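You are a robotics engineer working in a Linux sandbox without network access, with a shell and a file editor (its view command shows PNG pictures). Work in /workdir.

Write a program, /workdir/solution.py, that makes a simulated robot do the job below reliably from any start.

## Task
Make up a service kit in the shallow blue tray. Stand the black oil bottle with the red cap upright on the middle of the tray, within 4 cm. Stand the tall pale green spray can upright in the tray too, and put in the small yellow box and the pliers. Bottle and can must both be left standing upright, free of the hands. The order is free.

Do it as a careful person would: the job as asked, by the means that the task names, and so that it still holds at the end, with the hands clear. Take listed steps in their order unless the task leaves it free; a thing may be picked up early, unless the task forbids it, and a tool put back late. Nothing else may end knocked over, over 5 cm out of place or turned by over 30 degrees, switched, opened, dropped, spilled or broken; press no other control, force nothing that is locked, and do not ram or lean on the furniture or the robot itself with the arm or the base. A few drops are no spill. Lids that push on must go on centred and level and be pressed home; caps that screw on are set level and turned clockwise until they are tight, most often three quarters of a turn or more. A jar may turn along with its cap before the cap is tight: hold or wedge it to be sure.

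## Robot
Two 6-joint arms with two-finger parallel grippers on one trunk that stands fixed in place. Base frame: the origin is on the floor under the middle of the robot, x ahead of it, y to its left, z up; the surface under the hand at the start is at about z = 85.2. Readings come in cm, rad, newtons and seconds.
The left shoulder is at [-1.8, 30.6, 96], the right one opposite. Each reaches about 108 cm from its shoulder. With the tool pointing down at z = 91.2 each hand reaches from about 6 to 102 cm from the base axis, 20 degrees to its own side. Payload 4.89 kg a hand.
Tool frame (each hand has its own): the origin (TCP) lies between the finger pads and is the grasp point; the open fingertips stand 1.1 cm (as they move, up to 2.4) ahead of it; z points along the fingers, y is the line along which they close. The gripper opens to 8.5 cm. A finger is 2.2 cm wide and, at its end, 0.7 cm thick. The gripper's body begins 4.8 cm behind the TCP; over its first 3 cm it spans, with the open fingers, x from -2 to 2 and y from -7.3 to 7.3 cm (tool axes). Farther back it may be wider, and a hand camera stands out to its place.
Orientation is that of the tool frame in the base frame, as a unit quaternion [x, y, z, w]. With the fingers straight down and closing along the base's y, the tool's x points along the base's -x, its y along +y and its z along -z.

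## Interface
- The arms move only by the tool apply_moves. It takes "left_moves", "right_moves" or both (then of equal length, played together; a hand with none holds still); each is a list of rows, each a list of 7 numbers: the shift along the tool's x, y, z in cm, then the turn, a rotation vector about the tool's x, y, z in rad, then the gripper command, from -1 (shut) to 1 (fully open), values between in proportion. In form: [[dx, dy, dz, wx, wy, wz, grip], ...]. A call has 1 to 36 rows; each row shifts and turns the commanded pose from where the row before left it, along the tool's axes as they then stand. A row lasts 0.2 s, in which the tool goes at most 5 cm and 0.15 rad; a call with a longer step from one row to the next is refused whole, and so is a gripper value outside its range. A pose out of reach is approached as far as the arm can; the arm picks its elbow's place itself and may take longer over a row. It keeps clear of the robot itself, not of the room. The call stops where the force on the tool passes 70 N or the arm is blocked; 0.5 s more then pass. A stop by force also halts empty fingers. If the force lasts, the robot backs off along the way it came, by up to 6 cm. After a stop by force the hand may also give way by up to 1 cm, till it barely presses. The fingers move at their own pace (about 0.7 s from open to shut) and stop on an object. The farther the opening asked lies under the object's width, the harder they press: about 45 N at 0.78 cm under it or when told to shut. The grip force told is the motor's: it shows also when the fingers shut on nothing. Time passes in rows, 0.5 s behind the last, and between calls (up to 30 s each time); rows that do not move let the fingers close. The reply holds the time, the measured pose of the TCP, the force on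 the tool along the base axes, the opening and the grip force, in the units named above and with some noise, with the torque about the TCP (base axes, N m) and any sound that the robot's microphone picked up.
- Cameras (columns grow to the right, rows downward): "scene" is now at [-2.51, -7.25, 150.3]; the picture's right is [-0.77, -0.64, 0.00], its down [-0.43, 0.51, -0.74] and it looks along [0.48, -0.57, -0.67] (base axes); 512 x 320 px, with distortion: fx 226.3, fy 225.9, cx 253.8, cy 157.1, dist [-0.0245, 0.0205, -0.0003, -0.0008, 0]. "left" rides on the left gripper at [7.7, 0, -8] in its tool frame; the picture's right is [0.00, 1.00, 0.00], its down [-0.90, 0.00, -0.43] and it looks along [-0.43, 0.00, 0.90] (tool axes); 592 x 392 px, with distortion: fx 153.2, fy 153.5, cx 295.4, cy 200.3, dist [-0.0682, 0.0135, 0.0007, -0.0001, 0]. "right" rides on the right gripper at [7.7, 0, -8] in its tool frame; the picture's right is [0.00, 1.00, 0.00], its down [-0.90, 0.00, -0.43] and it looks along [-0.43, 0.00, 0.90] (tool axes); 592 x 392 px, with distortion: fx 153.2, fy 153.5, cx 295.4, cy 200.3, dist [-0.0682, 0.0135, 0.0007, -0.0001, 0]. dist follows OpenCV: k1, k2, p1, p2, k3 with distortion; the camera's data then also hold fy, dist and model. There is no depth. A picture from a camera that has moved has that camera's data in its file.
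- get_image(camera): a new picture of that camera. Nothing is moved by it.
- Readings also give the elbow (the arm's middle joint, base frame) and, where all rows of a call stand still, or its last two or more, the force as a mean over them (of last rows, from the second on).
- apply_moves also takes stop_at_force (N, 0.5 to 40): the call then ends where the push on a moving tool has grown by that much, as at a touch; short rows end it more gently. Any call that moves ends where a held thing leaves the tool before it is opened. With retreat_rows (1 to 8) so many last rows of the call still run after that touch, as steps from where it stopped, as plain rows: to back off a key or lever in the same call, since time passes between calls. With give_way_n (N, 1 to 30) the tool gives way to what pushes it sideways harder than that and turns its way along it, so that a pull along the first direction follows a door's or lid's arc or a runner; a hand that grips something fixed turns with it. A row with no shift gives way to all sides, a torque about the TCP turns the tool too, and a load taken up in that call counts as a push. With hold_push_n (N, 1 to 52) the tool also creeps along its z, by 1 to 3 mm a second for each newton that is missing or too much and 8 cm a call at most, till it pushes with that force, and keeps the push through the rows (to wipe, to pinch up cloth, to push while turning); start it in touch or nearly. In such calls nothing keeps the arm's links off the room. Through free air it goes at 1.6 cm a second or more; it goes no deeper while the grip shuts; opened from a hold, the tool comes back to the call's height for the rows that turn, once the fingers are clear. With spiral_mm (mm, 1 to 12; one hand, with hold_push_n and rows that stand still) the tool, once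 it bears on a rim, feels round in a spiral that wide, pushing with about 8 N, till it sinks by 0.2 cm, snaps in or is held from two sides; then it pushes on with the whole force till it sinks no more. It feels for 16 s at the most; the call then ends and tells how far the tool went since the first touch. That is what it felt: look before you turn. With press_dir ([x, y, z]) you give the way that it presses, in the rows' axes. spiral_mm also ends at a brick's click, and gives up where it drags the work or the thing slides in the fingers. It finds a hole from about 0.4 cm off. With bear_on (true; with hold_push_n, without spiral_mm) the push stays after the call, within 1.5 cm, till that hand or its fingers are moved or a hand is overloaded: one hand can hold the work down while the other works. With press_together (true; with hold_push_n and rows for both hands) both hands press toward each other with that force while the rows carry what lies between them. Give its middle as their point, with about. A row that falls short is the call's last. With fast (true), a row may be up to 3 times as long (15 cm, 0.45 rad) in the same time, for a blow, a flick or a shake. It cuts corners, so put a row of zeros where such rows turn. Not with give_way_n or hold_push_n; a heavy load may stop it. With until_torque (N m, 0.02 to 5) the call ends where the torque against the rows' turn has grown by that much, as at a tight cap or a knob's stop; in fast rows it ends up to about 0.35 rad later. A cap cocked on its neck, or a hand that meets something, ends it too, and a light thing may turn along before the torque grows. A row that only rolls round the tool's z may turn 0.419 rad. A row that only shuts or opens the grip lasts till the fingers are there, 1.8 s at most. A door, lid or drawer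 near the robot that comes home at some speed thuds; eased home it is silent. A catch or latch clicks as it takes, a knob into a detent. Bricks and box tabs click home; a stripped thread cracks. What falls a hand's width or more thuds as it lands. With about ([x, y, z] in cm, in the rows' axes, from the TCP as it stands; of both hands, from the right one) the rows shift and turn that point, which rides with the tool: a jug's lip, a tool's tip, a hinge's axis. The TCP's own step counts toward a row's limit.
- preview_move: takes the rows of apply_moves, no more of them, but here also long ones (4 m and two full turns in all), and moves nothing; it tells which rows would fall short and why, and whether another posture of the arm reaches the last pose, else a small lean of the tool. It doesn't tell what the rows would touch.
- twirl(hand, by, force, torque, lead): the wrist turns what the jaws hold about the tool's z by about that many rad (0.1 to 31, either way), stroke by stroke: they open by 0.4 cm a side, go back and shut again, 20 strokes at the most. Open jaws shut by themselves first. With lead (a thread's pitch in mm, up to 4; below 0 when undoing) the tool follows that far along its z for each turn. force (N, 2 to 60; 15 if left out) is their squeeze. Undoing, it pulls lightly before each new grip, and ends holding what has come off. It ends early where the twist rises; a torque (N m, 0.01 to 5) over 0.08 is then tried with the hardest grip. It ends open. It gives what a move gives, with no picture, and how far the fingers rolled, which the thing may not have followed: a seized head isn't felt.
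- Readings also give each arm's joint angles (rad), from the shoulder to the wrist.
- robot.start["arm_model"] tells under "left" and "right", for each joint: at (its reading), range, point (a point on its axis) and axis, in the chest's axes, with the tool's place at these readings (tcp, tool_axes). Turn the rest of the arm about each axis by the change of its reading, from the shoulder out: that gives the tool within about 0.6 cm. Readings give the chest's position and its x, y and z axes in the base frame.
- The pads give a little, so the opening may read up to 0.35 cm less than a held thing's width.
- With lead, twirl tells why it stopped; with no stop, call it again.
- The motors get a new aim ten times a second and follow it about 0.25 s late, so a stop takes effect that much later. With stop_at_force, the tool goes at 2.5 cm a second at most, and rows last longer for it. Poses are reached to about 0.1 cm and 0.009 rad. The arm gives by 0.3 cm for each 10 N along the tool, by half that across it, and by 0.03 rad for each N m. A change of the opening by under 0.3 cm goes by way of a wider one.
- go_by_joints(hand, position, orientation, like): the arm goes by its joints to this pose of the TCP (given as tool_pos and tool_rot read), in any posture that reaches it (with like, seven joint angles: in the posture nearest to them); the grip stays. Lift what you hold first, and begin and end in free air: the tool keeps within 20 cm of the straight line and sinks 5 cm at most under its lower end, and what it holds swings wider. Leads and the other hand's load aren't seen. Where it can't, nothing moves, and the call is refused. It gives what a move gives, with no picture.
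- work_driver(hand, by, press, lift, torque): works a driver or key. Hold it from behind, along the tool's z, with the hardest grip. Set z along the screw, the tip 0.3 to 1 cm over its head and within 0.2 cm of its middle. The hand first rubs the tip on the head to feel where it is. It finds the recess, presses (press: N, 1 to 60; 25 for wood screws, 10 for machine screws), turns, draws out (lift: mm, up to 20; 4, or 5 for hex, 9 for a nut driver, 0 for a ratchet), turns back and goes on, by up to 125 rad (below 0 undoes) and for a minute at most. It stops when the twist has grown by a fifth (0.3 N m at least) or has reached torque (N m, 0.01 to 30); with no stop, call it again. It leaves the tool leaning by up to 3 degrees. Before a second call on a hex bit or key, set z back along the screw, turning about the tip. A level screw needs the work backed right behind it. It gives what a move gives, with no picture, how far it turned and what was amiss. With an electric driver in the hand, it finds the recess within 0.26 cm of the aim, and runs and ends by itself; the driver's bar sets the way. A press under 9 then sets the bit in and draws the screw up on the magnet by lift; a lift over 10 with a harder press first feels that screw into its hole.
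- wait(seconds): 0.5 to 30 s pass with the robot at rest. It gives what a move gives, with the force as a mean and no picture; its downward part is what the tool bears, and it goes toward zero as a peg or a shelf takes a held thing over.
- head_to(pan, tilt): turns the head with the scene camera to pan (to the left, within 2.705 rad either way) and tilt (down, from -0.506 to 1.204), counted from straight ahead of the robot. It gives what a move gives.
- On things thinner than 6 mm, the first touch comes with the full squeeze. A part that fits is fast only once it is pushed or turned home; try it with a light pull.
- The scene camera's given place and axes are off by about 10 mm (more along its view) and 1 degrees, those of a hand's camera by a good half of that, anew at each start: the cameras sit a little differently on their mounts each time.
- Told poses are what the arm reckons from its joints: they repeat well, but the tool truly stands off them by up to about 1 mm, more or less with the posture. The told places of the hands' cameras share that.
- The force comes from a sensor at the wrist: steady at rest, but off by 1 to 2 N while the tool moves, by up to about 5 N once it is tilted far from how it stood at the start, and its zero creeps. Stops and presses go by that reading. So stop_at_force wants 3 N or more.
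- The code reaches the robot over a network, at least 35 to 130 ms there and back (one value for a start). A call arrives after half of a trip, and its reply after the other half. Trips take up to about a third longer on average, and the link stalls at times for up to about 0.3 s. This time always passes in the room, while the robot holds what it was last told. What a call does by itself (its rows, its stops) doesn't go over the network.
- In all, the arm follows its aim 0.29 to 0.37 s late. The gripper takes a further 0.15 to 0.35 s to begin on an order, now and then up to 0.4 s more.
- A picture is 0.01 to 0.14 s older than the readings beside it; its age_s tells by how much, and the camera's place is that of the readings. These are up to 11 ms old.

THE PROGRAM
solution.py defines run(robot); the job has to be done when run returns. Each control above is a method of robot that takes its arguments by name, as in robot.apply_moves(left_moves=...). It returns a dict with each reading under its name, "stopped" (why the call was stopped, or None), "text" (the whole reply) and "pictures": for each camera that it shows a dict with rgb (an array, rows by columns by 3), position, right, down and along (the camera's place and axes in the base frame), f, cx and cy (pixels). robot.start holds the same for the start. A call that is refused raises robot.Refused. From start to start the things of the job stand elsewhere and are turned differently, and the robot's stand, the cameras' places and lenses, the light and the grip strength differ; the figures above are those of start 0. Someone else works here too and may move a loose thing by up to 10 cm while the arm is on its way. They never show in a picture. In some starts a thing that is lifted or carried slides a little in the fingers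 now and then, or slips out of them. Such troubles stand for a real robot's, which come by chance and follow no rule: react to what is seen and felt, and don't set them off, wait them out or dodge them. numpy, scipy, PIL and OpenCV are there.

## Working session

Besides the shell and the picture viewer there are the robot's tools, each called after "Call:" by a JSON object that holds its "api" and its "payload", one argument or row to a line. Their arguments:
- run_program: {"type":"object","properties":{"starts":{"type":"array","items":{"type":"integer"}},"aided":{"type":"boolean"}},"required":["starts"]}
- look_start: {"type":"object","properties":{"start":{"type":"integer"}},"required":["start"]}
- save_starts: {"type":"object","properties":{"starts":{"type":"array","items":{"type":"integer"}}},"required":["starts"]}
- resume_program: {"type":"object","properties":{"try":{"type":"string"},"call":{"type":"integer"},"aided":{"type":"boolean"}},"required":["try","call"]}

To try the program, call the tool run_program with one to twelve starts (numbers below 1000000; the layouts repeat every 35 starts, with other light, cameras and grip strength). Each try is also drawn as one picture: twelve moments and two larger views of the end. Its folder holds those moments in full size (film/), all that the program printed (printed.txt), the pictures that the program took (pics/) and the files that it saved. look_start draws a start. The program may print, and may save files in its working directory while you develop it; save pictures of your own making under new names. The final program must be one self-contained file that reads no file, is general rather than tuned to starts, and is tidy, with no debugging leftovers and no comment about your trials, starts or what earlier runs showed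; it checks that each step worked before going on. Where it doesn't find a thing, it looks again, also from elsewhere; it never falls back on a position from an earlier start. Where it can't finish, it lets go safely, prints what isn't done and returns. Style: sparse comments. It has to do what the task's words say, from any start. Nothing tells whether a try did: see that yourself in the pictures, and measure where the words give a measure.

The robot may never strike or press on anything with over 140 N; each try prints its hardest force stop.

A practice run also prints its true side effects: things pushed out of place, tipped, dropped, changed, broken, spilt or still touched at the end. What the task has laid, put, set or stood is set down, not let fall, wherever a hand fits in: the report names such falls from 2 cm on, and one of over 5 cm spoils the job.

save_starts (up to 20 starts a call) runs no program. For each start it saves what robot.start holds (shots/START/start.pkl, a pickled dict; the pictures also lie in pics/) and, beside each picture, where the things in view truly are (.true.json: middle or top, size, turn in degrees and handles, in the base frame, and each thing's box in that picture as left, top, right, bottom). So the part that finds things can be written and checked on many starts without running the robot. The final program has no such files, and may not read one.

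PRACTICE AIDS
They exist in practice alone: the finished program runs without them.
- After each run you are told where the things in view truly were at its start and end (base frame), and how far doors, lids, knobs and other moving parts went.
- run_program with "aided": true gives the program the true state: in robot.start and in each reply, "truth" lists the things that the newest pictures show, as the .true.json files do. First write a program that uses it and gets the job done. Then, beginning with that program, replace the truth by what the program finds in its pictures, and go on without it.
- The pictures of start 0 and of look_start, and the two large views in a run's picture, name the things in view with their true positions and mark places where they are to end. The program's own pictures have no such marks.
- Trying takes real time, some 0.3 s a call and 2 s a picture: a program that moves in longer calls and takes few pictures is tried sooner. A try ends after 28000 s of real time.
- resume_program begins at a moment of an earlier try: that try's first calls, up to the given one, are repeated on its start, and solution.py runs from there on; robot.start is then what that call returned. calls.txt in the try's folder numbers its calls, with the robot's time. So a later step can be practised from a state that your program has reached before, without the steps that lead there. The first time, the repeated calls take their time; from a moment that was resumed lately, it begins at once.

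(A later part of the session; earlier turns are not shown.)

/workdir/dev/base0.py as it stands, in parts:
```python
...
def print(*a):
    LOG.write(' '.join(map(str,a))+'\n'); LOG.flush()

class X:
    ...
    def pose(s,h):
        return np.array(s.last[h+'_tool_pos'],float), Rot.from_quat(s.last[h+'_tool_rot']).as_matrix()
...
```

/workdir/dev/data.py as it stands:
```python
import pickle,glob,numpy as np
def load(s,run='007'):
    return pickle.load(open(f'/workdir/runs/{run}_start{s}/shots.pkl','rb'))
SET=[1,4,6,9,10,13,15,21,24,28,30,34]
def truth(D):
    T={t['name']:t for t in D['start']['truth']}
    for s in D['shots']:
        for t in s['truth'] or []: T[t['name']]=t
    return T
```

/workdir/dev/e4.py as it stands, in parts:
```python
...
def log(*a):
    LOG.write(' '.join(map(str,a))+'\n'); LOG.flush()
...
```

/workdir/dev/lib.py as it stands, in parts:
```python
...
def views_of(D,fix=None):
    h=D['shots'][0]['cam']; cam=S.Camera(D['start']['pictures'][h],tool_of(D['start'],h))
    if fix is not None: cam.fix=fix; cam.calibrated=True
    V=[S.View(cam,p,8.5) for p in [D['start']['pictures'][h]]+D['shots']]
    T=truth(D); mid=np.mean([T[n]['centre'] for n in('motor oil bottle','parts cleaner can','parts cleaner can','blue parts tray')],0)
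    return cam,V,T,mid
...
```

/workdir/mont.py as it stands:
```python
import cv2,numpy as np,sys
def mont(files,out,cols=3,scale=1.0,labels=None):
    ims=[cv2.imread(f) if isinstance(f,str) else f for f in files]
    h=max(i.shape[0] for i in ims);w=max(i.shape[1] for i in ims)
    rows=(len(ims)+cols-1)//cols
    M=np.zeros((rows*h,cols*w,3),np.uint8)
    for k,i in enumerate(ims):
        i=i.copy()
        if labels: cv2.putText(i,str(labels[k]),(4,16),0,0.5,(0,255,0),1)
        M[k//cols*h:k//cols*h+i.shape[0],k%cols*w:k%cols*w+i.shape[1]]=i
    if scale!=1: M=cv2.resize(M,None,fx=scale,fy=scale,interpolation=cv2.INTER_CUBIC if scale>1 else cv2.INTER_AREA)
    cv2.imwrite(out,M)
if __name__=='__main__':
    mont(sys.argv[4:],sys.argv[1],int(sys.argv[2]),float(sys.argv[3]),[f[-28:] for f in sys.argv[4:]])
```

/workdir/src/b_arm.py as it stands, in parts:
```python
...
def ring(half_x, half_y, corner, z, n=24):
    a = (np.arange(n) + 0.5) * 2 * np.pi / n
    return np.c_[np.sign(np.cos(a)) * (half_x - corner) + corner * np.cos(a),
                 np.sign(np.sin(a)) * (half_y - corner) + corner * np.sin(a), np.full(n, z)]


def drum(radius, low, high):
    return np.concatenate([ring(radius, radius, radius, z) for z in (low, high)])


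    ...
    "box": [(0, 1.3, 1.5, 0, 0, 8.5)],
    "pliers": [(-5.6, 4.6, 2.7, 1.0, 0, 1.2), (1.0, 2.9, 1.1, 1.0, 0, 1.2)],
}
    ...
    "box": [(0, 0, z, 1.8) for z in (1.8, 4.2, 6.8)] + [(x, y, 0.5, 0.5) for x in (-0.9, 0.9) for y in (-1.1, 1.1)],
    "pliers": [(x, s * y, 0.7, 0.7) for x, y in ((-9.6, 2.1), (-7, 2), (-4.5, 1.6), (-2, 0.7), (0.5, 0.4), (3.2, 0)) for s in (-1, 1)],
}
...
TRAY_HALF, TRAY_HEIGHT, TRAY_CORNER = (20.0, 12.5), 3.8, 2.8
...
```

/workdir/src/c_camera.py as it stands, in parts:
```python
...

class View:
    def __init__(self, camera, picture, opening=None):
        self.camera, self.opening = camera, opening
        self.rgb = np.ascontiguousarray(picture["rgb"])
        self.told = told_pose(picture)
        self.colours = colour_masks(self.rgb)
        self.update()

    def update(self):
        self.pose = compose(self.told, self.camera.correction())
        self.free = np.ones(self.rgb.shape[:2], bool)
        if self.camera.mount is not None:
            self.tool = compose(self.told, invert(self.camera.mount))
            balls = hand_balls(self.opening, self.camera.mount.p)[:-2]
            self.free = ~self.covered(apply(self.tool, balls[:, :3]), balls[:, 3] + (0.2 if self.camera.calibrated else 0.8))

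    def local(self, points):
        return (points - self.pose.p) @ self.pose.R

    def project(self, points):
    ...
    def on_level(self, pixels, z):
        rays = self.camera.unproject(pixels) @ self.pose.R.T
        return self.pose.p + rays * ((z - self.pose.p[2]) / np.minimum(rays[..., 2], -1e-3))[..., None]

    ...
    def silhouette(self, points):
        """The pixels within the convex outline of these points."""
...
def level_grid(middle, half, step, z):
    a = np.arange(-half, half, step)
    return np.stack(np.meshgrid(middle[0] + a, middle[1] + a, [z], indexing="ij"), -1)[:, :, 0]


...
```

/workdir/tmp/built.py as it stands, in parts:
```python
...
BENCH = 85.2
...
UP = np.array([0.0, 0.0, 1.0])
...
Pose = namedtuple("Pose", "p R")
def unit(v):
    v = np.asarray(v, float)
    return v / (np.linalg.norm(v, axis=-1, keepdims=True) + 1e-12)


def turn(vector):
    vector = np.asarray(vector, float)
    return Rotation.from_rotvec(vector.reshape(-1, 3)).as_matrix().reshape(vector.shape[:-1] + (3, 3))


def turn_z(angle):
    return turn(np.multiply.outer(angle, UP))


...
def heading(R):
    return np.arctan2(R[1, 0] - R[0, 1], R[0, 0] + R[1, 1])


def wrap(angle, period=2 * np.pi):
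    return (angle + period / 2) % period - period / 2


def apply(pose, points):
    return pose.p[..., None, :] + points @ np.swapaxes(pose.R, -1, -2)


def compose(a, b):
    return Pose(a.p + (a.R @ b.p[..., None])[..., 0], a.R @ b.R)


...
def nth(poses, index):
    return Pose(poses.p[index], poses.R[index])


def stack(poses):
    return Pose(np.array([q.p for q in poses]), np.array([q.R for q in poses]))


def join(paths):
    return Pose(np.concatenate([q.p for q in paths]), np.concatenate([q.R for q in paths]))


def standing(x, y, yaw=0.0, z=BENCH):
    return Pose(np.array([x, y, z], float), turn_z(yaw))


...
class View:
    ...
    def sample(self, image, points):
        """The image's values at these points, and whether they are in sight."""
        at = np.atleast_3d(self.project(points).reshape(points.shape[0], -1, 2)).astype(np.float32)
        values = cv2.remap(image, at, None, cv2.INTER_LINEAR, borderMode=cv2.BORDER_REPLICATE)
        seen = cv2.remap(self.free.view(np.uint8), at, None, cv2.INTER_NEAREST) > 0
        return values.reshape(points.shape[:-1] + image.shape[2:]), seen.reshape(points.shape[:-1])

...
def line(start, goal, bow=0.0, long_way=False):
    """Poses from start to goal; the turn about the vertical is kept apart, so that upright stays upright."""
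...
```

View /workdir/v/all_right.png

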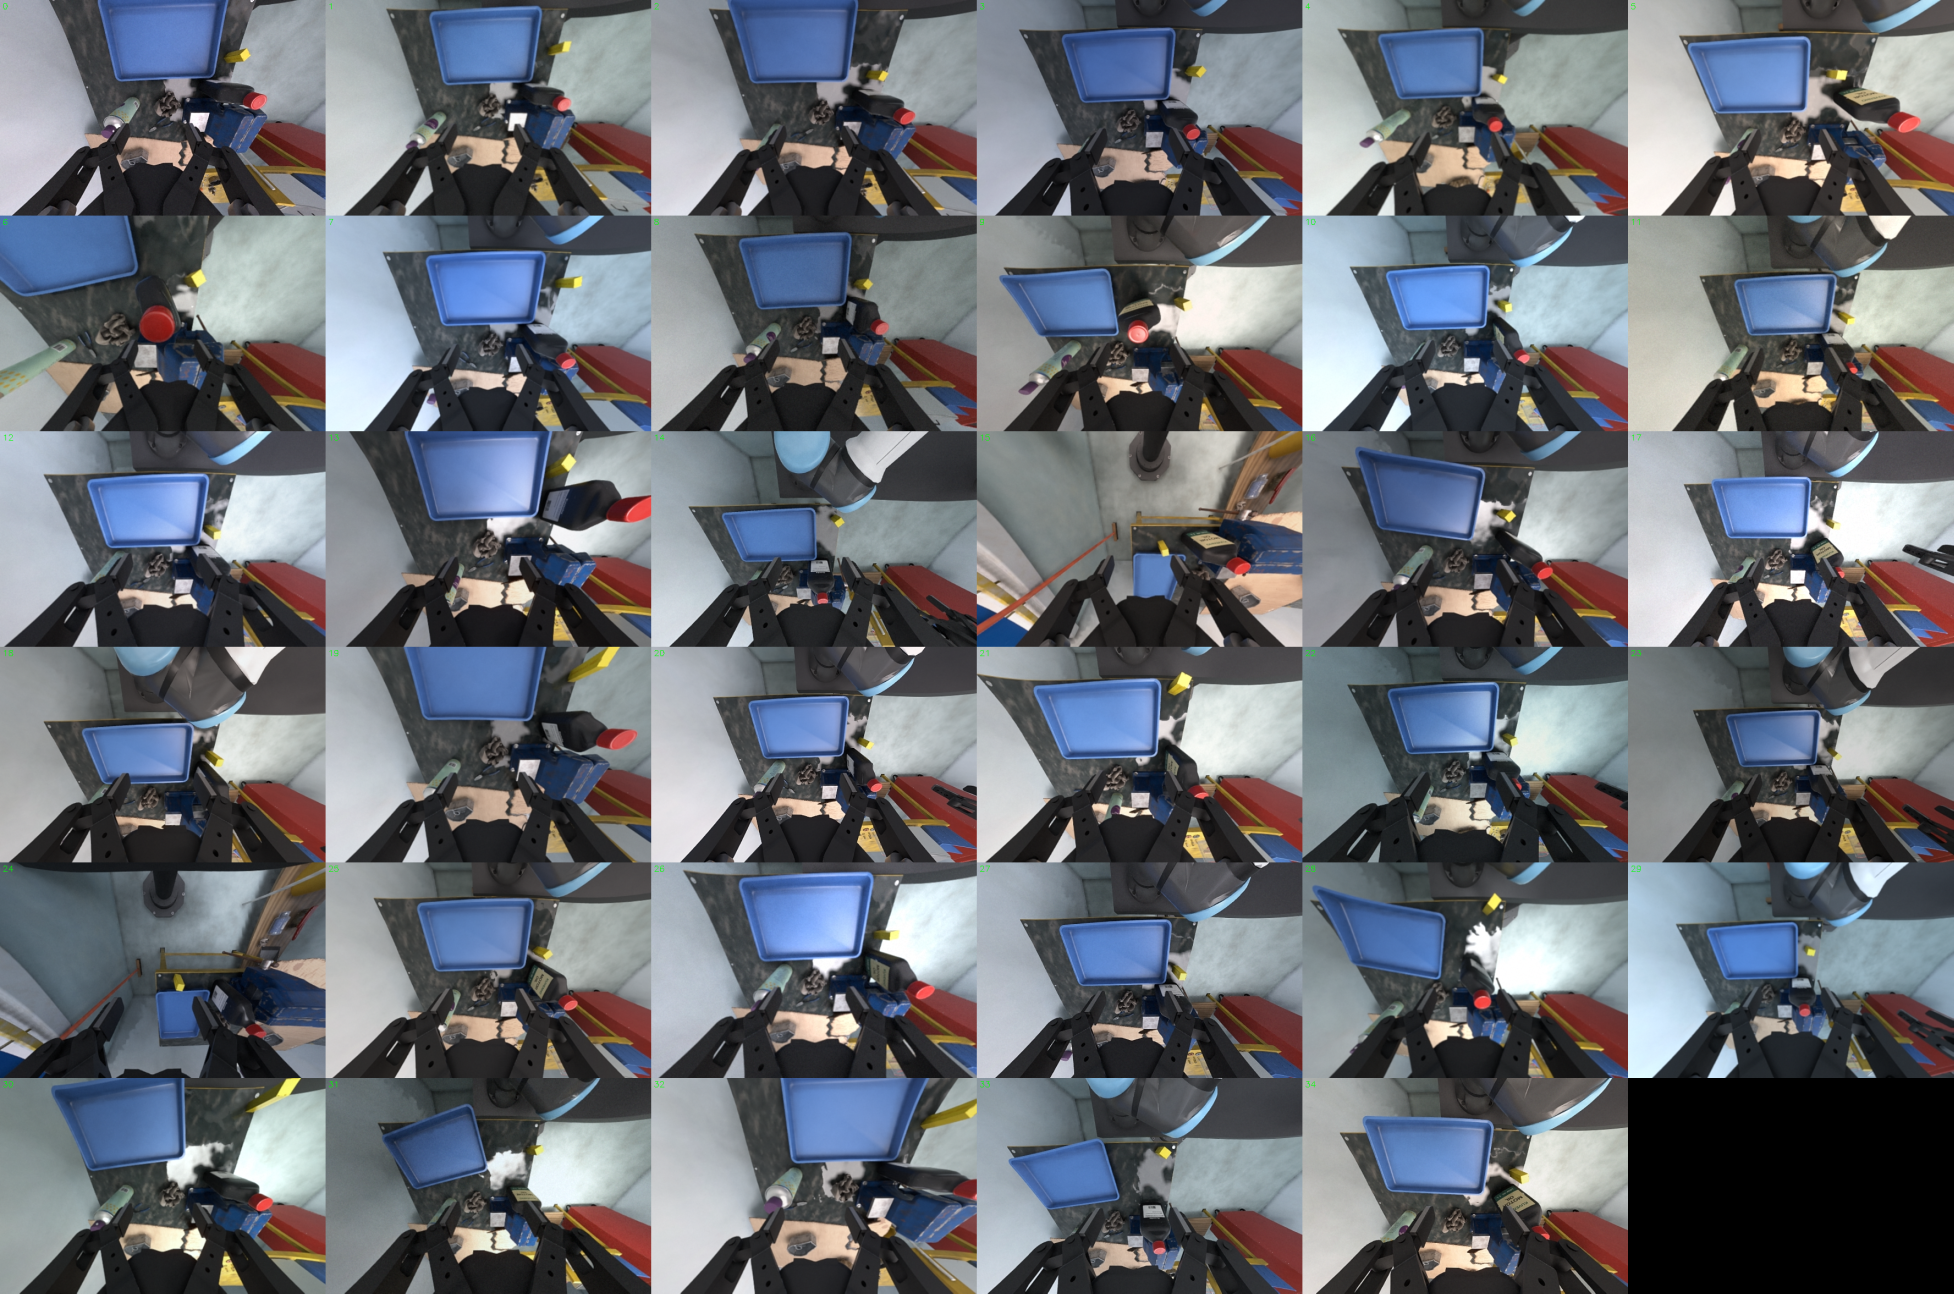

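```bash
cd /workdir && cat > src/d_find.py <<'E'


# ---------------------------------------------------------------- finding things

def colour_masks(rgb):
    image = cv2.GaussianBlur(rgb.astype(np.float32), (0, 0), 0.7)
    top, low = image.max(2), image.min(2)
    dark = (top < 60) & (top < 1.4 * low + 4)
    if dark.sum() > 500:
        grey = np.median(image[dark], 0) + 2
        image *= np.clip(grey.mean() / grey, 0.85, 1.18)
    r, g, b = np.moveaxis(np.log(image + 10), 2, 0)
    return {
        "blue": (b - r > 0.27) & (g - r > 0.25 * (b - r)) & (g - r < 0.62 * (b - r)) & (b - r < 1.0) & (b > np.log(80)),
        "red": (r - g > 0.35) & (np.abs(g - b) < 0.3 * (r - g)) & (r > np.log(90)),
        "yellow": (g - b > 0.5) & (np.abs(r - g) < 0.22 * (g - b)) & (g > np.log(55)),
        "green": (g - r > 0.06) & (g - b > 0.05) & (g - r < 0.35) & (g > np.log(85)),
        "purple": (r - g > 0.13) & (b - g > 0.15) & (np.abs(r - b) < 0.3) & (b > np.log(45)),
    }
E
cat > dev/t_mask.py <<'E'
from lib import *
COL=dict(blue=(255,80,0),red=(0,0,255),yellow=(0,255,255),green=(0,255,0),purple=(255,0,255))
def show(rgb):
    m=S.colour_masks(rgb); im=(rgb.mean(2)[...,None]*np.ones(3)*.6).astype(np.uint8)
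    for k,c in COL.items(): im[m[k]]=c
    return im
if __name__=='__main__':
    ims=[];lab=[]
    for s in SET:
        D=load(s)
        for k in (1,4): ims.append(show(D['shots'][k]['rgb'])); lab.append(s)
    mont(ims,'/workdir/v/m.png',4,.8,lab)
E
cd dev && python t_mask.py
```

```text
(no output)
```

View /workdir/v/m.png

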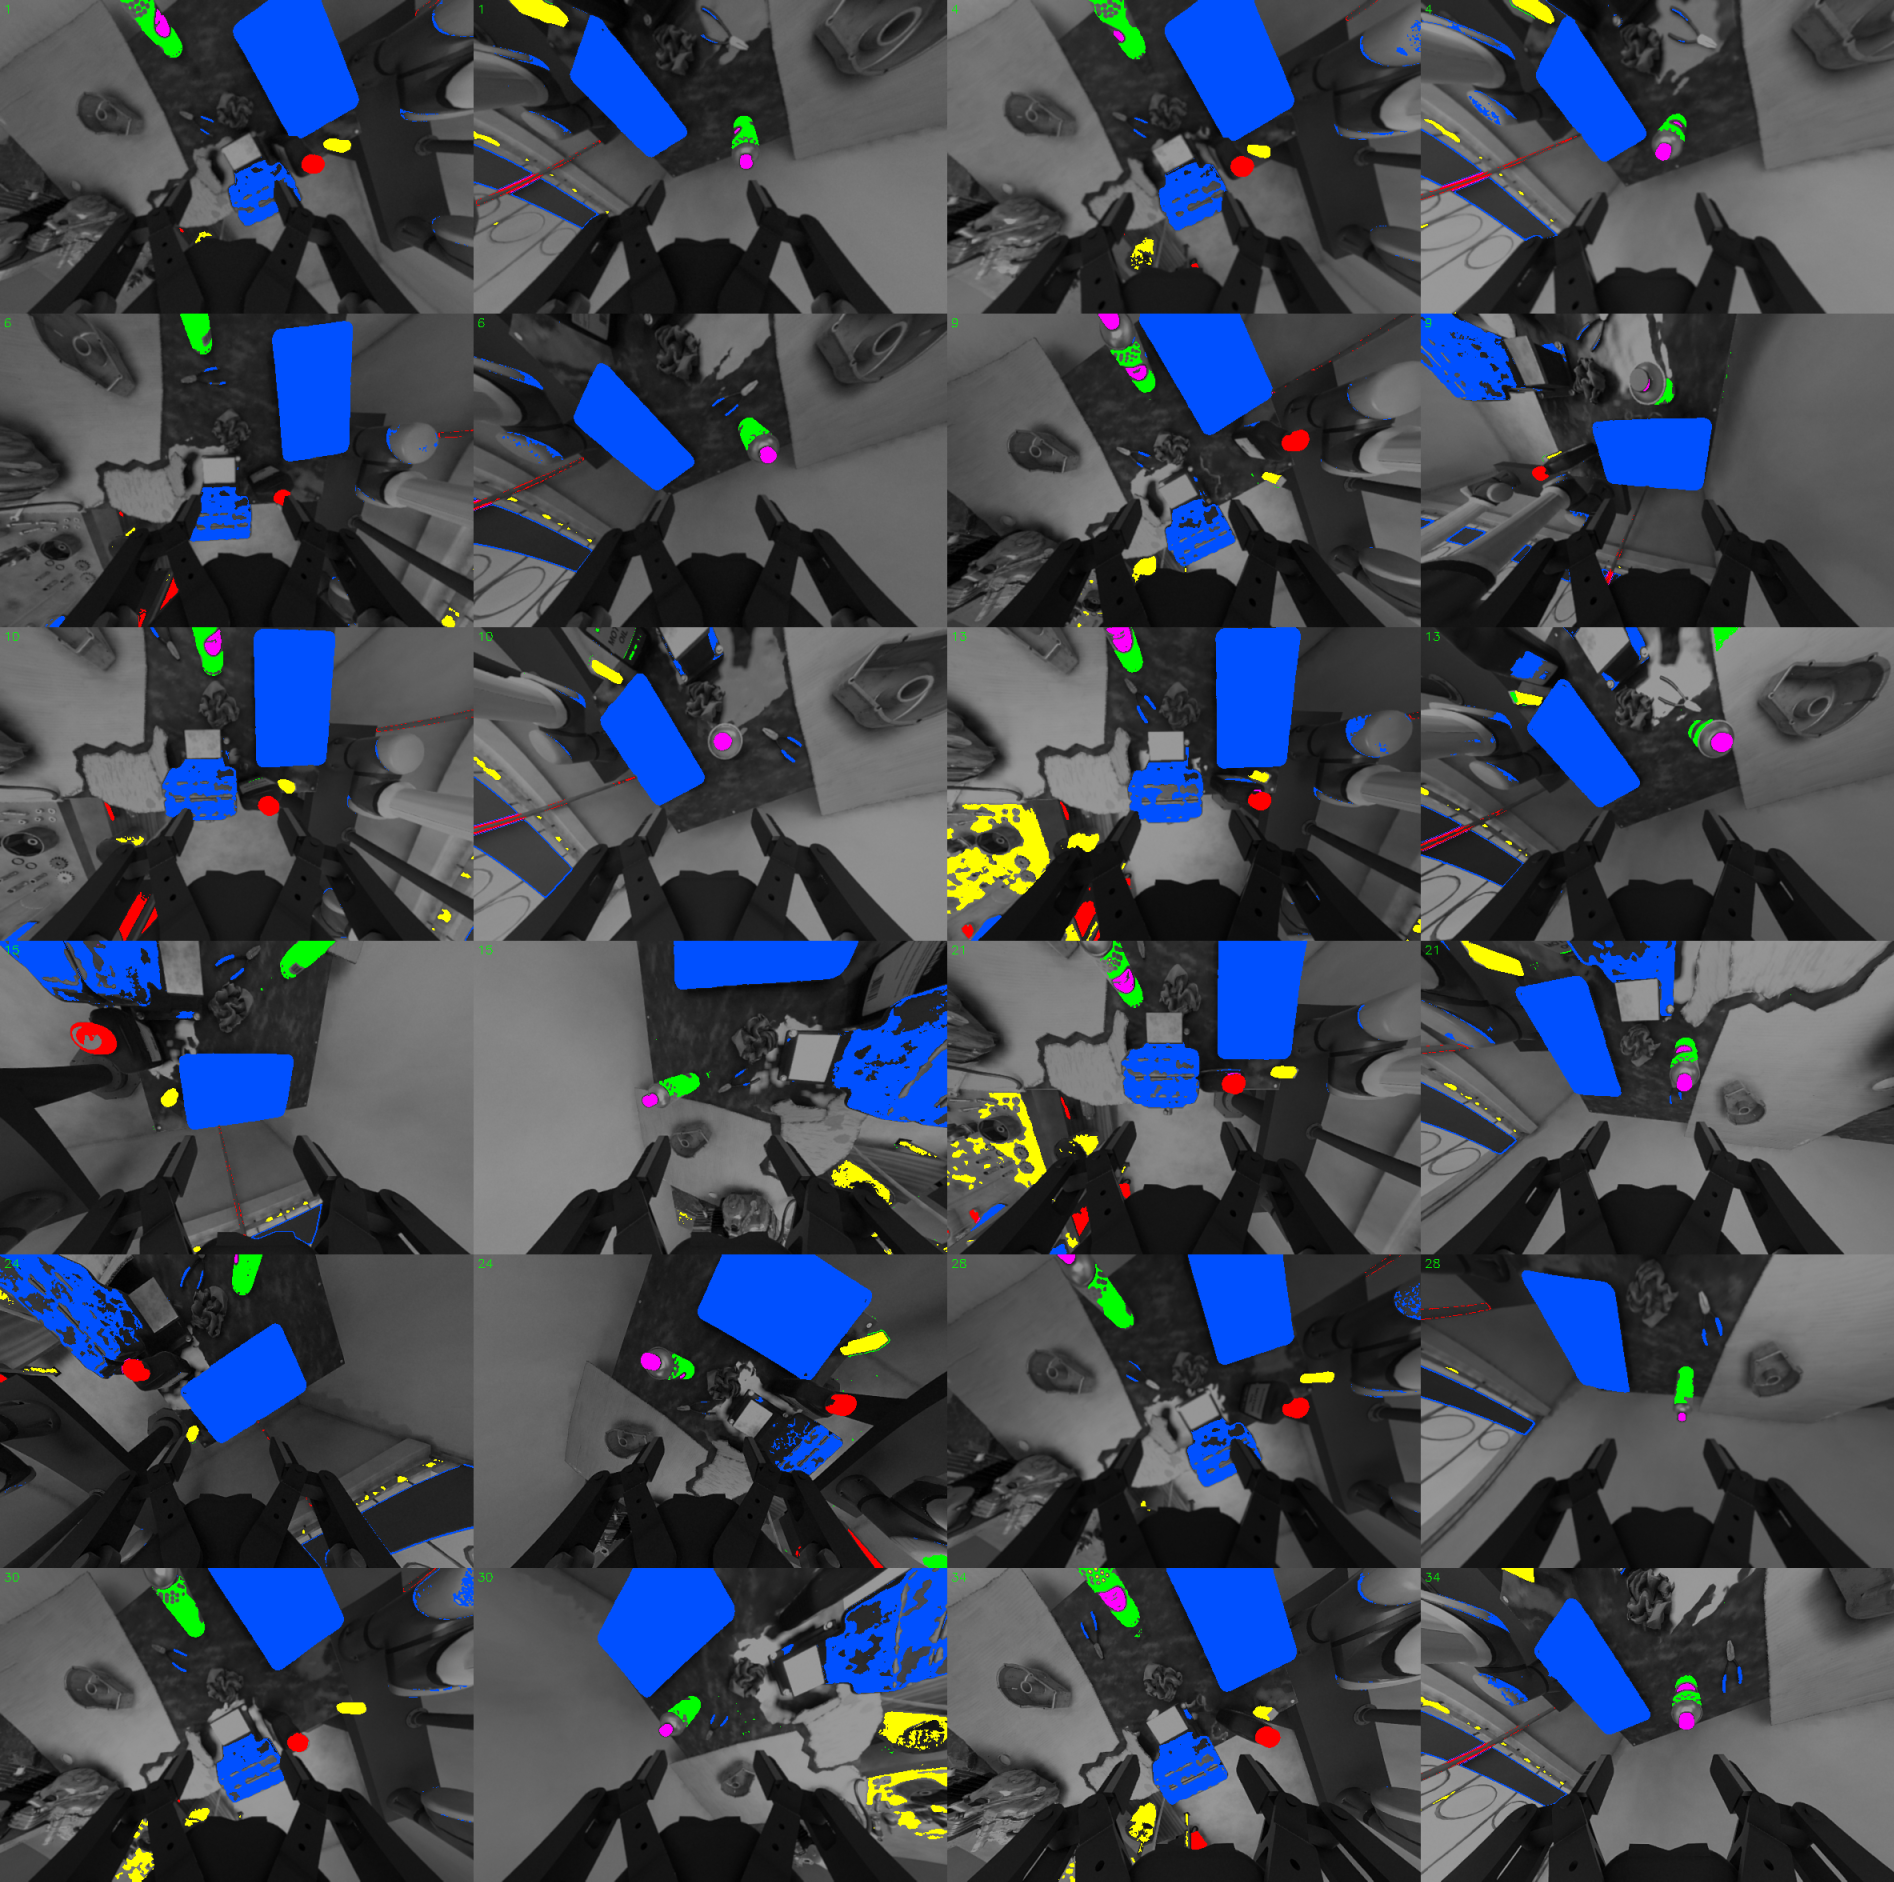

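```bash
cd /workdir && cat > dev/t_pl0.py <<'E'
from lib import *
fix=pickle.load(open('/workdir/tmp/fix.pkl','rb'))
ims=[];lab=[]
for s in SET:
    D=load(s); cam,V,T,mid=views_of(D,fix[s]); t=T['blue pliers']
    if s==1: print(t, T.get('pliers handle'), T.get('lid'))
    p=S.standing(*t['centre'][:2],np.radians(t['yaw']))
    a=np.arange(-9,9,.08); G=S.apply(p,np.stack(np.meshgrid(a,a,[.8],indexing='ij'),-1).reshape(-1,3)).reshape(len(a),len(a),3)
    n=0
    for v in V[1:]:
        im,seen=v.sample(v.rgb,G)
        if seen.mean()>.9 and n<4: ims.append((255*(im[...,::-1]/255.)**.7).astype(np.uint8)); lab.append(s); n+=1
mont(ims,'/workdir/v/m.png',8,1,lab)
E
cd dev && python t_pl0.py
```

```text
{'name': 'blue pliers', 'centre': [73.0, -55.0, 85.7], 'size': [6.5, 13.9, 1.1], 'yaw': -180.0, 'tilt': 0, 'foot_top_z': [85.2, 86.3]} {'name': 'pliers handle', 'centre': [71.4, -56.7, 85.7], 'moves': 'turns', 'axis': [0.0, 0.0, 1.0], 'pivot': [73.8, -58.3, 85.2], 'now': -0.0, 'shut_open': [0.0, 32.0]} {'name': 'lid', 'centre': [50.0, -31.0, 106.7], 'size': [4.0, 4.0, 2.2], 'yaw': 90.0, 'tilt': 0, 'foot_top_z': [105.6, 107.8]}
```

View /workdir/v/m.png

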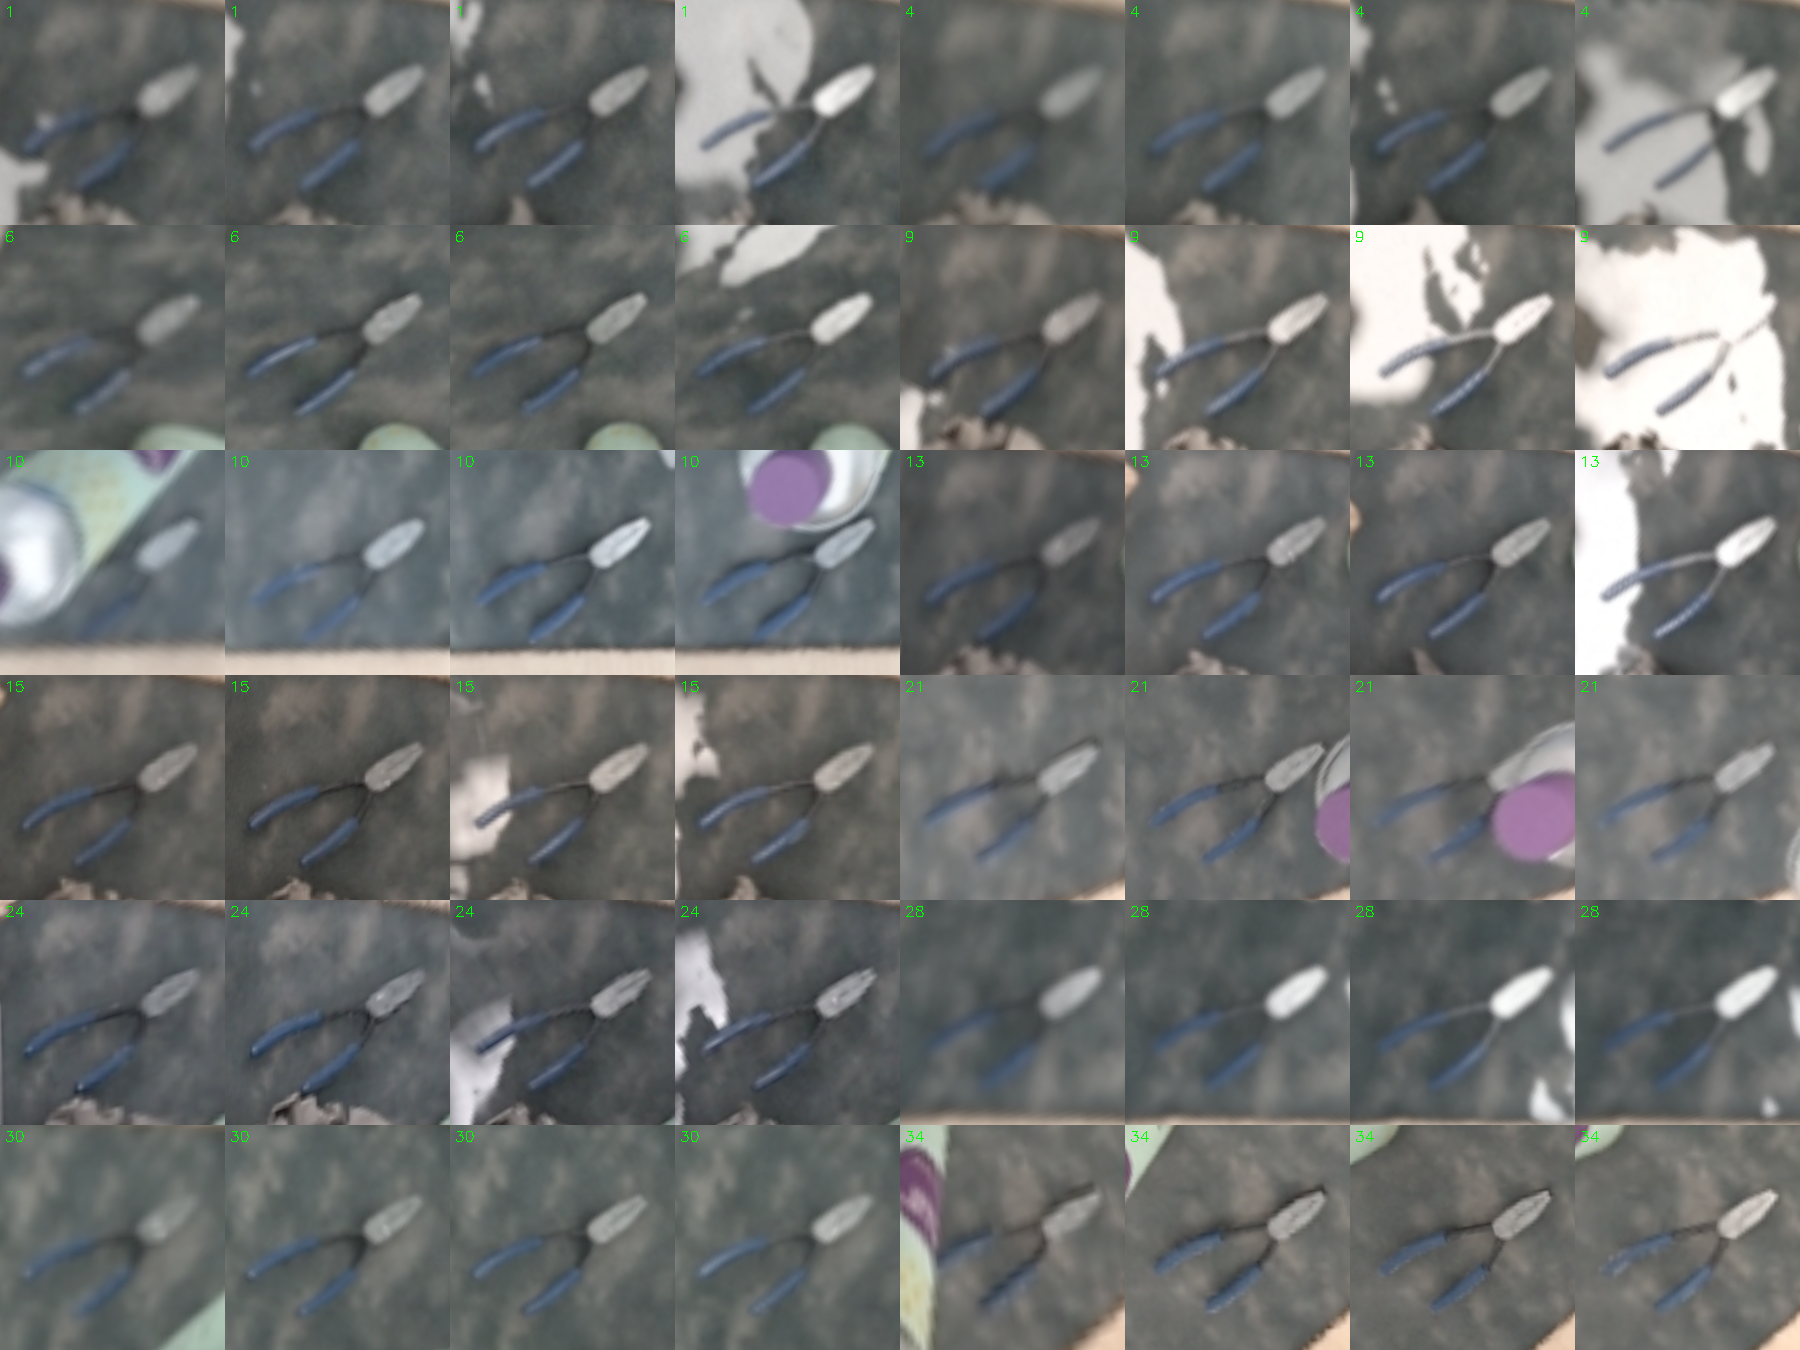

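```bash
cd /workdir && cat > dev/t_pl1.py <<'E'
from lib import *
fix=pickle.load(open('/workdir/tmp/fix.pkl','rb'))
def pliers_pose(t,off=126):
    p=S.standing(*t['centre'][:2],np.radians(t['yaw'])); return S.compose(p,S.Pose(np.array([-.8,3.3,0]),S.turn_z(np.radians(off))))
ims=[]
for s in SET:
    D=load(s); cam,V,T,mid=views_of(D,fix[s]); p=pliers_pose(T['blue pliers'])
    a=np.arange(-12,6,.02); b=np.arange(5,-5,-.02); X,Y=np.meshgrid(a,b); G=S.apply(p,np.stack([X,Y,0*X+.7],-1).reshape(-1,3)).reshape(*X.shape,3)
    for v in V[1:]:
        im,seen=v.sample(v.rgb,G)
        if seen.mean()>.9 and S.unit(v.pose.p-p.p)[2]>.85: ims.append(im)
M=np.median(ims,0); print(len(ims))
im=np.ascontiguousarray((255*(M[...,::-1]/170.).clip(0,1)).astype(np.uint8))
for x in range(-12,6): cv2.line(im,(int((x+12)*50),0),(int((x+12)*50),500),(0,120,0),1); cv2.putText(im,str(x),(int((x+12)*50),12),0,.4,(0,0,255))
for y in range(-4,5): cv2.line(im,(0,int((5-y)*50)),(900,int((5-y)*50)),(0,120,0),1); cv2.putText(im,str(y),(0,int((5-y)*50)),0,.4,(0,0,255))
cv2.imwrite('/workdir/v/m.png',im)
E
cd dev && python t_pl1.py
```

```text
55
```

View /workdir/v/m.png

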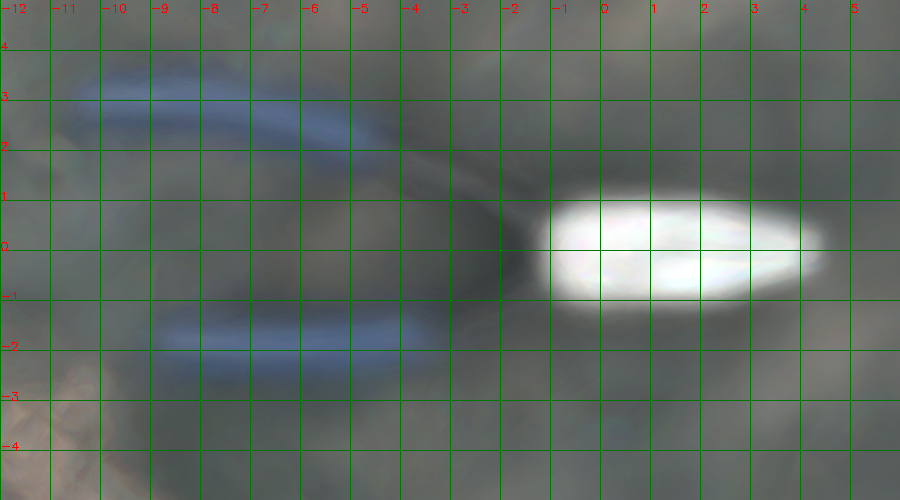

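```bash
cd /workdir && python - <<'E'
import re
s=open('src/c_camera.py').read()
s=s.replace("""        self.colours = colour_masks(self.rgb)
        self.update()
""","""        self.logs = balanced_logs(self.rgb)
        self.masks = colour_masks(*np.moveaxis(self.logs, 2, 0))
        self.update()
""")
s=s.replace("""balls[:, 3] + (0.2 if self.camera.calibrated else 0.8))
""","""balls[:, 3] + (0.2 if self.camera.calibrated else 0.8))
        self.inner = cv2.erode(self.free.view(np.uint8), np.ones((5, 5)), borderValue=0) > 0
        self.patches = {colour: cv2.connectedComponentsWithStats(np.uint8(mask & self.free), ltype=cv2.CV_16U)[1:]
                        for colour, mask in self.masks.items()}
""")
s=s.replace('''class View:
''','''def balanced_logs(rgb):
    """Logarithms of the colours, with the cast taken out that the dark greys show."""
    image = cv2.GaussianBlur(rgb.astype(np.float32), (0, 0), 0.7)
    top, low = image.max(2), image.min(2)
    dark = (top < 60) & (top < 1.4 * low + 4)
    if dark.sum() > 500:
        grey = np.median(image[dark], 0) + 2
        image *= np.clip(grey.mean() / grey, 0.85, 1.18)
    return np.log(image + 10)


def colour_masks(r, g, b):
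    return {
        "blue": (b - r > 0.27) & (g - r > 0.25 * (b - r)) & (g - r < 0.62 * (b - r)) & (b - r < 1.0) & (b > np.log(80)),
        "red": (r - g > 0.3) & (np.abs(g - b) < 0.3 * (r - g)) & (r > np.log(90)),
        "yellow": (g - b > 0.4) & (np.abs(r - g) < 0.22 * (g - b)) & (g > np.log(55)),
        "green": (g - r > 0.04) & (g - b > 0.05) & (g - r < 0.35) & (g > np.log(85)),
        "purple": (r - g > 0.13) & (b - g > 0.15) & (np.abs(r - b) < 0.3) & (b > np.log(45)),
    }


class View:
''')
open('src/c_camera.py','w').write(s)
s=open('src/b_arm.py').read()
s=s.replace('''"pliers": [(-5.6, 4.6, 2.7, 1.0, 0, 1.2), (1.0, 2.9, 1.1, 1.0, 0, 1.2)],''','''"pliers": [(-6.3, 4.2, 3.1, 1.0, 0, 1.2), (1.1, 3.4, 1.1, 1.0, 0, 1.2)],''')
s=s.replace('''((-9.6, 2.1), (-7, 2), (-4.5, 1.6), (-2, 0.7), (0.5, 0.4), (3.2, 0))''','''((-9.8, 2.7), (-7, 2.6), (-4.5, 1.8), (-2, 0.7), (0.5, 0.4), (3.8, 0))''')
open('src/b_arm.py','w').write(s)
E
cat > src/d_find.py <<'E'


# ---------------------------------------------------------------- finding things

# the convex, coloured parts by which a thing is known
PARTS = {
    "tray": [("blue", np.concatenate([ring(*TRAY_HALF, TRAY_CORNER, TRAY_HEIGHT - 0.2), ring(19.2, 11.7, 2.4, 0.1)]))],
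    "bottle": [("red", drum(1.97, 20.4, 22.6))],
    "can": [("purple", drum(1.45, 21.2, 23.6)), ("green", drum(3.25, 0.3, 18.0))],
    "box": [("yellow", np.array(list(itertools.product((-1.3, 1.3), (-1.5, 1.5), (0, 8.5)))))],
}
UPRIGHT = standing(0, 0, z=0)
LYING = {name: Pose(height * UP, turn([np.pi / 2, 0, 0])) for name, height in (("bottle", 2.9), ("can", 3.25), ("box", 1.45))}
SLACK = {"tray": 0.5, "bottle": 0.2, "can": 0.2, "box": 0.2}

Sighting = namedtuple("Sighting", "pose score")


def patch_at(view, colour, points):
    """The colour patch that lies where these points show, and the pixels that they should fill."""
    labels, stats, _ = view.patches[colour]
    shape = view.silhouette(points) & view.free
    overlap = np.bincount(labels[shape], minlength=len(stats))
    mine = overlap > 0.3 * np.minimum(stats[:, 4], shape.sum())
    mine[0] = False
    return mine[labels], shape


def edge_rays(view, patch):
    """Rays to the patch's convex edge, without the stretches where the hand or the picture's border cuts it."""
    contours = cv2.findContours(patch.view(np.uint8), cv2.RETR_EXTERNAL, cv2.CHAIN_APPROX_NONE)[0]
    if not contours:
        return np.zeros((0, 3))
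    x, y = np.concatenate(contours)[:, 0].T
    rays = unit(view.camera.rays[y, x])
    on_edge = (outside_by(rays, rays) > -2.0 / view.camera.matrix[0, 0]) & view.inner[y, x]
    return rays[on_edge][::max(1, on_edge.sum() // 50)]


def outside_by(rays, points):
    """The angle by which each ray passes outside the points' convex outline."""
    flat = np.c_[points[:, :2] / np.maximum(points[:, 2:], 0.1 * np.linalg.norm(points, axis=1, keepdims=True)), np.ones(len(points))]
    hull = flat[cv2.convexHull(np.float32(flat[:, :2]), returnPoints=False)[:, 0]]
    return (rays @ unit(np.cross(np.roll(hull, -1, 0), hull)).T).max(1)


def agreement(name, pose, view):
    """How well the picture shows the thing at this pose, and what share of it is in sight."""
    scores, shares = [], []
    for colour, points in PARTS[name]:
        points = apply(pose, points)
        patch, shape = patch_at(view, colour, points)
        if shape.sum() > 12:
            scores.append((patch & shape).sum() / (patch | shape).sum())
        shares.append(view.sample(view.logs, points)[1].mean() * (shape.sum() > 12))
    return (np.average(scores) if scores else 0.0), np.mean(shares)


def fit(name, pose, views, rounds=2, free=False):
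    """Shifts and turns the thing on its level (free: in any way) till its outlines lie on the patches' edges."""
    for scale in SLACK[name] * np.array([6.0, 2.0, 1.0])[-rounds:]:
        edges = [(view, points, edge_rays(view, patch_at(view, colour, apply(pose, points))[0]))
                 for view in views for colour, points in PARTS[name]]
        edges = [edge for edge in edges if len(edge[2]) > 5]
        middle = apply(pose, PARTS[name][0][1]).mean(0)

        def moved(by):
            by = by if free else np.r_[by[:2], 0, 0, 0, by[2]]
            R = turn(by[3:] / 10)
            return Pose(middle + by[:3] + R @ (pose.p - middle), R @ pose.R)

        def misses(by):
            out, there = [0.02 * by], moved(by)
            for view, points, rays in edges:
                local = view.local(apply(there, points))
                out.append(outside_by(rays, local) * np.linalg.norm(local.mean(0)))
            return np.concatenate(out)

        pose = moved(optimize.least_squares(misses, np.zeros(6 if free else 3), loss="cauchy", f_scale=scale,
                                            jac=slopes(misses), max_nfev=12, ftol=1e-3).x)
    return pose


def slopes(function, step=0.02):
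    return lambda x: (np.array([function(x + d) for d in step * np.eye(len(x))]) - function(x)).T / step


def guesses(name, view, rest, level):
    """A pose for each patch that has about the size of one of the thing's parts."""
    for colour, points in PARTS[name]:
        middle = apply(rest, points).mean(0)
        _, stats, centres = view.patches[colour]
        for area, centre in zip(stats[1:, 4], centres[1:]):
            if area < 10:
                continue
            spot = view.on_level(centre, level(BENCH * UP) + middle[2])
            if np.linalg.norm(spot - view.pose.p) > 160:
                continue
            options = []
            for yaw in np.arange(12) * np.pi / 6:
                pose = compose(standing(*(spot - turn_z(yaw) @ middle)[:2], yaw, level(spot)), rest)
                shape = view.silhouette(apply(pose, points)) & view.free
                if not 0.2 < area / (shape.sum() + 1) < 2.2:
                    break
                options.append((agreement(name, pose, view)[0], yaw, pose))
                if rest is UPRIGHT and (name in ("bottle", "can") or yaw > 2.5):
                    break
            if options:
                yield max(options)[2]


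def sightings(name, view, level, where, lying=False):
    for rest in [UPRIGHT] + [LYING[name]] * lying:
        for pose in guesses(name, view, rest, level):
            if where(pose.p):
                pose = fit(name, pose, [view], rounds=3)
                score, share = agreement(name, pose, view)
                if score > 0.4 and share > 0.3 and where(pose.p):
                    yield Sighting(pose, score)


def locate(name, views, level, where, lying=False):
    """The pose that the views agree on best, or None."""
    found = [s.pose for view in views for s in sightings(name, view, level, where, lying)]
    if not found:
        return None
    table = np.array([[agreement(name, pose, view) for view in views] for pose in found])
    best = np.argmax(((table[..., 0] ** 2 - 0.1) * table[..., 1]).sum(1))
    backers = [view for view, (score, share) in zip(views, table[best]) if score > 0.3 and share > 0.2]
    pose = fit(name, found[best], backers)
    scores = np.array([agreement(name, pose, view) for view in views])
    return Sighting(turned_bottle(pose, backers) if name == "bottle" else pose, (scores[:, 0] * scores[:, 1]).sum())


def turned_bottle(pose, views):
    """Turns the bottle about its cap till its black sides and its labels are where the pictures show them."""
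    sides = [((s * 5.7, y, z), (s, 0, 0)) for s in (-1, 1) for y in (-1.2, 1.2) for z in (3, 7, 11, 14)]
    shoulders = [((s * x, y, z), (s * 0.5, 0, 1)) for s in (-1, 1) for x, z in ((5.3, 15.3), (4.3, 16.6)) for y in (-1.8, 0, 1.8)]
    margins = [((x, s * 2.8, z), (0, s, 0)) for s in (-1, 1) for x, z in ((-4, 15.2), (0, 15.6), (4, 15.2))]
    labels = [((x, s * 2.9, z), (0, s, 0)) for s in (-1, 1) for x in (-3.3, 0, 3.3) for z in (6, 9, 12)]
    points, normals = np.array(sides + shoulders + margins + labels, float).transpose(1, 0, 2)
    signs = np.r_[-np.ones(len(points) - len(labels)), np.full(len(labels), 0.7)]
    cap = apply(pose, np.array([[0, 0, 21.5]]))[0]
    spins = turn_z(np.arange(120) * np.pi / 60)
    poses = Pose(cap + spins @ (pose.p - cap), spins @ pose.R)
    points, normals = apply(poses, points), unit(normals) @ np.swapaxes(poses.R, 1, 2)
    total = np.zeros(len(spins))
    for view in views:
        logs, seen = view.sample(view.logs, points)
        facing = np.clip((unit(view.pose.p - points) * normals).sum(-1) * 3, 0, 1) * seen
        light = np.clip((logs.max(-1) - np.log(50)) / 0.6, -0.5, 1)
        total += (facing * signs * light).sum(1)
    return nth(poses, np.argmax(ndimage.gaussian_filter1d(total, 1.5, mode="wrap")))


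SLEEVES = [np.array([[-4.8, 2.1], [-5.7, 2.45], [-6.6, 2.7], [-7.5, 2.9], [-8.4, 3.05], [-9.2, 3.05], [-10, 2.95]]),
           np.c_[np.linspace(-3.8, -8.5, 7), np.linspace(-1.7, -1.9, 7)]]
HEAD = np.array([(x, y) for x in (-0.6, 0.3, 1.2, 2.1) for y in (-0.6, 0, 0.6)] + [(3, 0), (3.8, 0)])
HEAD_FLANKS = np.array([(x, y) for x in (-0.6, 0.7, 2, 3.3) for y in (-1.7, 1.7)] + [(5.2, 0), (-2, 0)])
STENCILS = [(0, sleeve, np.concatenate([sleeve + [0, 1.2], sleeve - [0, 1.2]])) for sleeve in SLEEVES] + [(1, HEAD, HEAD_FLANKS)]


def pliers_maps(views, grid, in_tray):
    """How much each cell stands out from its ground like a blue sleeve and like the steel head."""
    maps = []
    for view in views:
        logs, seen = view.sample(view.logs, grid)
        blue, light = logs[..., 2] - logs[..., 0], logs.mean(-1)
        blue, light = (a - cv2.medianBlur(np.uint8(np.clip(a * 60 + shift, 0, 255)), 17) / 60 + shift / 60
                       for a, shift in ((blue, 100), (light, -100)))
        pair = np.clip(np.where(in_tray, [-light, -blue], [blue, light]) / 0.35, 0, 1)
        maps.append(np.ma.masked_array(pair, [~seen | (unit(view.pose.p - grid)[..., 2] < 0.45)] * 2))
    return np.float32(np.ma.median(np.ma.stack(maps), 0).filled(0))


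def locate_pliers(views, level, middle, half, step=0.3):
    grid = level_grid(middle, half + 11, step, BENCH)
    grid[..., 2] = level(grid) + 0.7
    maps = pliers_maps(views, grid, grid[..., 2] > BENCH + 0.9)
    rough = np.array([cv2.GaussianBlur(layer, (0, 0), 0.8) for layer in maps])

    def score(sample, yaw, side):
        R = turn_z(yaw)[:2, :2] * [1, side] / step
        one, other, head = (sample(layer, on @ R.T) - sample(layer, off @ R.T) for layer, on, off in STENCILS)
        return np.minimum(one, other) + 0.25 * (one + other) + 0.5 * head

    pad = int(11 / step)
    size = len(grid) - 2 * pad

    def everywhere(layer, offsets):
        return sum(rough[layer, i:i + size, j:j + size] for i, j in pad + np.rint(offsets).astype(int)) / len(offsets)

    peaks = []
    for yaw, side in itertools.product(np.arange(60) * np.pi / 30, (1, -1)):
        scores = score(everywhere, yaw, side)
        peaks.append((scores.max(), *(pad + np.array(np.unravel_index(scores.argmax(), scores.shape))), yaw * 20, side))

    def polish(start, side):
        def cost(x):
            return -score(lambda layer, at: ndimage.map_coordinates(maps[layer], (x[:2] + at).T, order=1).mean(), x[2] / 20, side)
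        best = optimize.minimize(cost, start, method="Nelder-Mead",
                                 options=dict(initial_simplex=start + np.eye(4, 3), xatol=0.05, fatol=0.002))
        return (-best.fun, *best.x)

    value, i, j, yaw = max(polish(np.array(peak[1:4]), peak[4]) for peak in sorted(peaks)[-4:])
    spot = grid[0, 0] + [i * step, j * step, 0]
    return Sighting(standing(*spot[:2], yaw / 20, level(spot)), value)
E
cat > dev/t_find.py <<'E'
from lib import *
fix=pickle.load(open('/workdir/tmp/fix.pkl','rb'))
N={'tray':'blue parts tray','bottle':'motor oil bottle','can':'parts cleaner can','box':'yellow spark plug box'}
PER={'tray':180,'bottle':180,'can':1e-3,'box':90,'pliers':360}
def pliers_pose(t,off=126):
    p=S.standing(*t['centre'][:2],np.radians(t['yaw'])); return S.compose(p,S.Pose(np.array([-.8,3.3,0]),S.turn_z(np.radians(off))))
def true_poses(T):
    P={n:S.standing(*T[k]['centre'][:2],np.radians(T[k]['yaw'])) for n,k in N.items() if k in T}
    if 'blue pliers' in T: P['pliers']=pliers_pose(T['blue pliers'])
    return P
def err(n,r,P):
    if r is None: return '%s NONE'%n
    return '%s %.2f %3.0f° s%.2f%s'%(n,np.linalg.norm((r.pose.p-P[n].p)[:2]),S.wrap(np.degrees(S.heading(r.pose.R)-S.heading(P[n].R)),PER[n]),r.score,'' if r.pose.R[2,2]>.9 else ' LYING')
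level=lambda p: S.BENCH+0*p[...,0]
if __name__=='__main__':
  for s in SET:
    D=load(s); cam,V,T,mid=views_of(D,fix[s]); P=true_poses(T); out=[]
    for n in N:
        t=time.time(); r=S.locate(n,V,level,lambda p:np.linalg.norm((p-mid)[:2])<60); out.append(err(n,r,P)+' %.1fs'%(time.time()-t))
    t=time.time(); r=S.locate_pliers(V,level,mid,45); out.append(err('pliers',r,P)+' %.1fs'%(time.time()-t))
    print(s,' | '.join(out),flush=True)
E
cd dev && python t_find.py
```

```text
Traceback (most recent call last):
  File "/workdir/dev/t_find.py", line 19, in <module>
    t=time.time(); r=S.locate(n,V,level,lambda p:np.linalg.norm((p-mid)[:2])<60); out.append(err(n,r,P)+' %.1fs'%(time.time()-t))
                     ~~~~~~~~^^^^^^^^^^^^^^^^^^^^^^^^^^^^^^^^^^^^^^^^^^^^^^^^^^^
  File "/workdir/tmp/built.py", line 505, in locate
    found = [s.pose for view in views for s in sightings(name, view, level, where, lying)]
                                               ~~~~~~~~~^^^^^^^^^^^^^^^^^^^^^^^^^^^^^^^^^
  File "/workdir/tmp/built.py", line 494, in sightings
    for rest in [UPRIGHT] + [LYING[name]] * lying:
                             ~~~~~^^^^^^
KeyError: 'tray'
```

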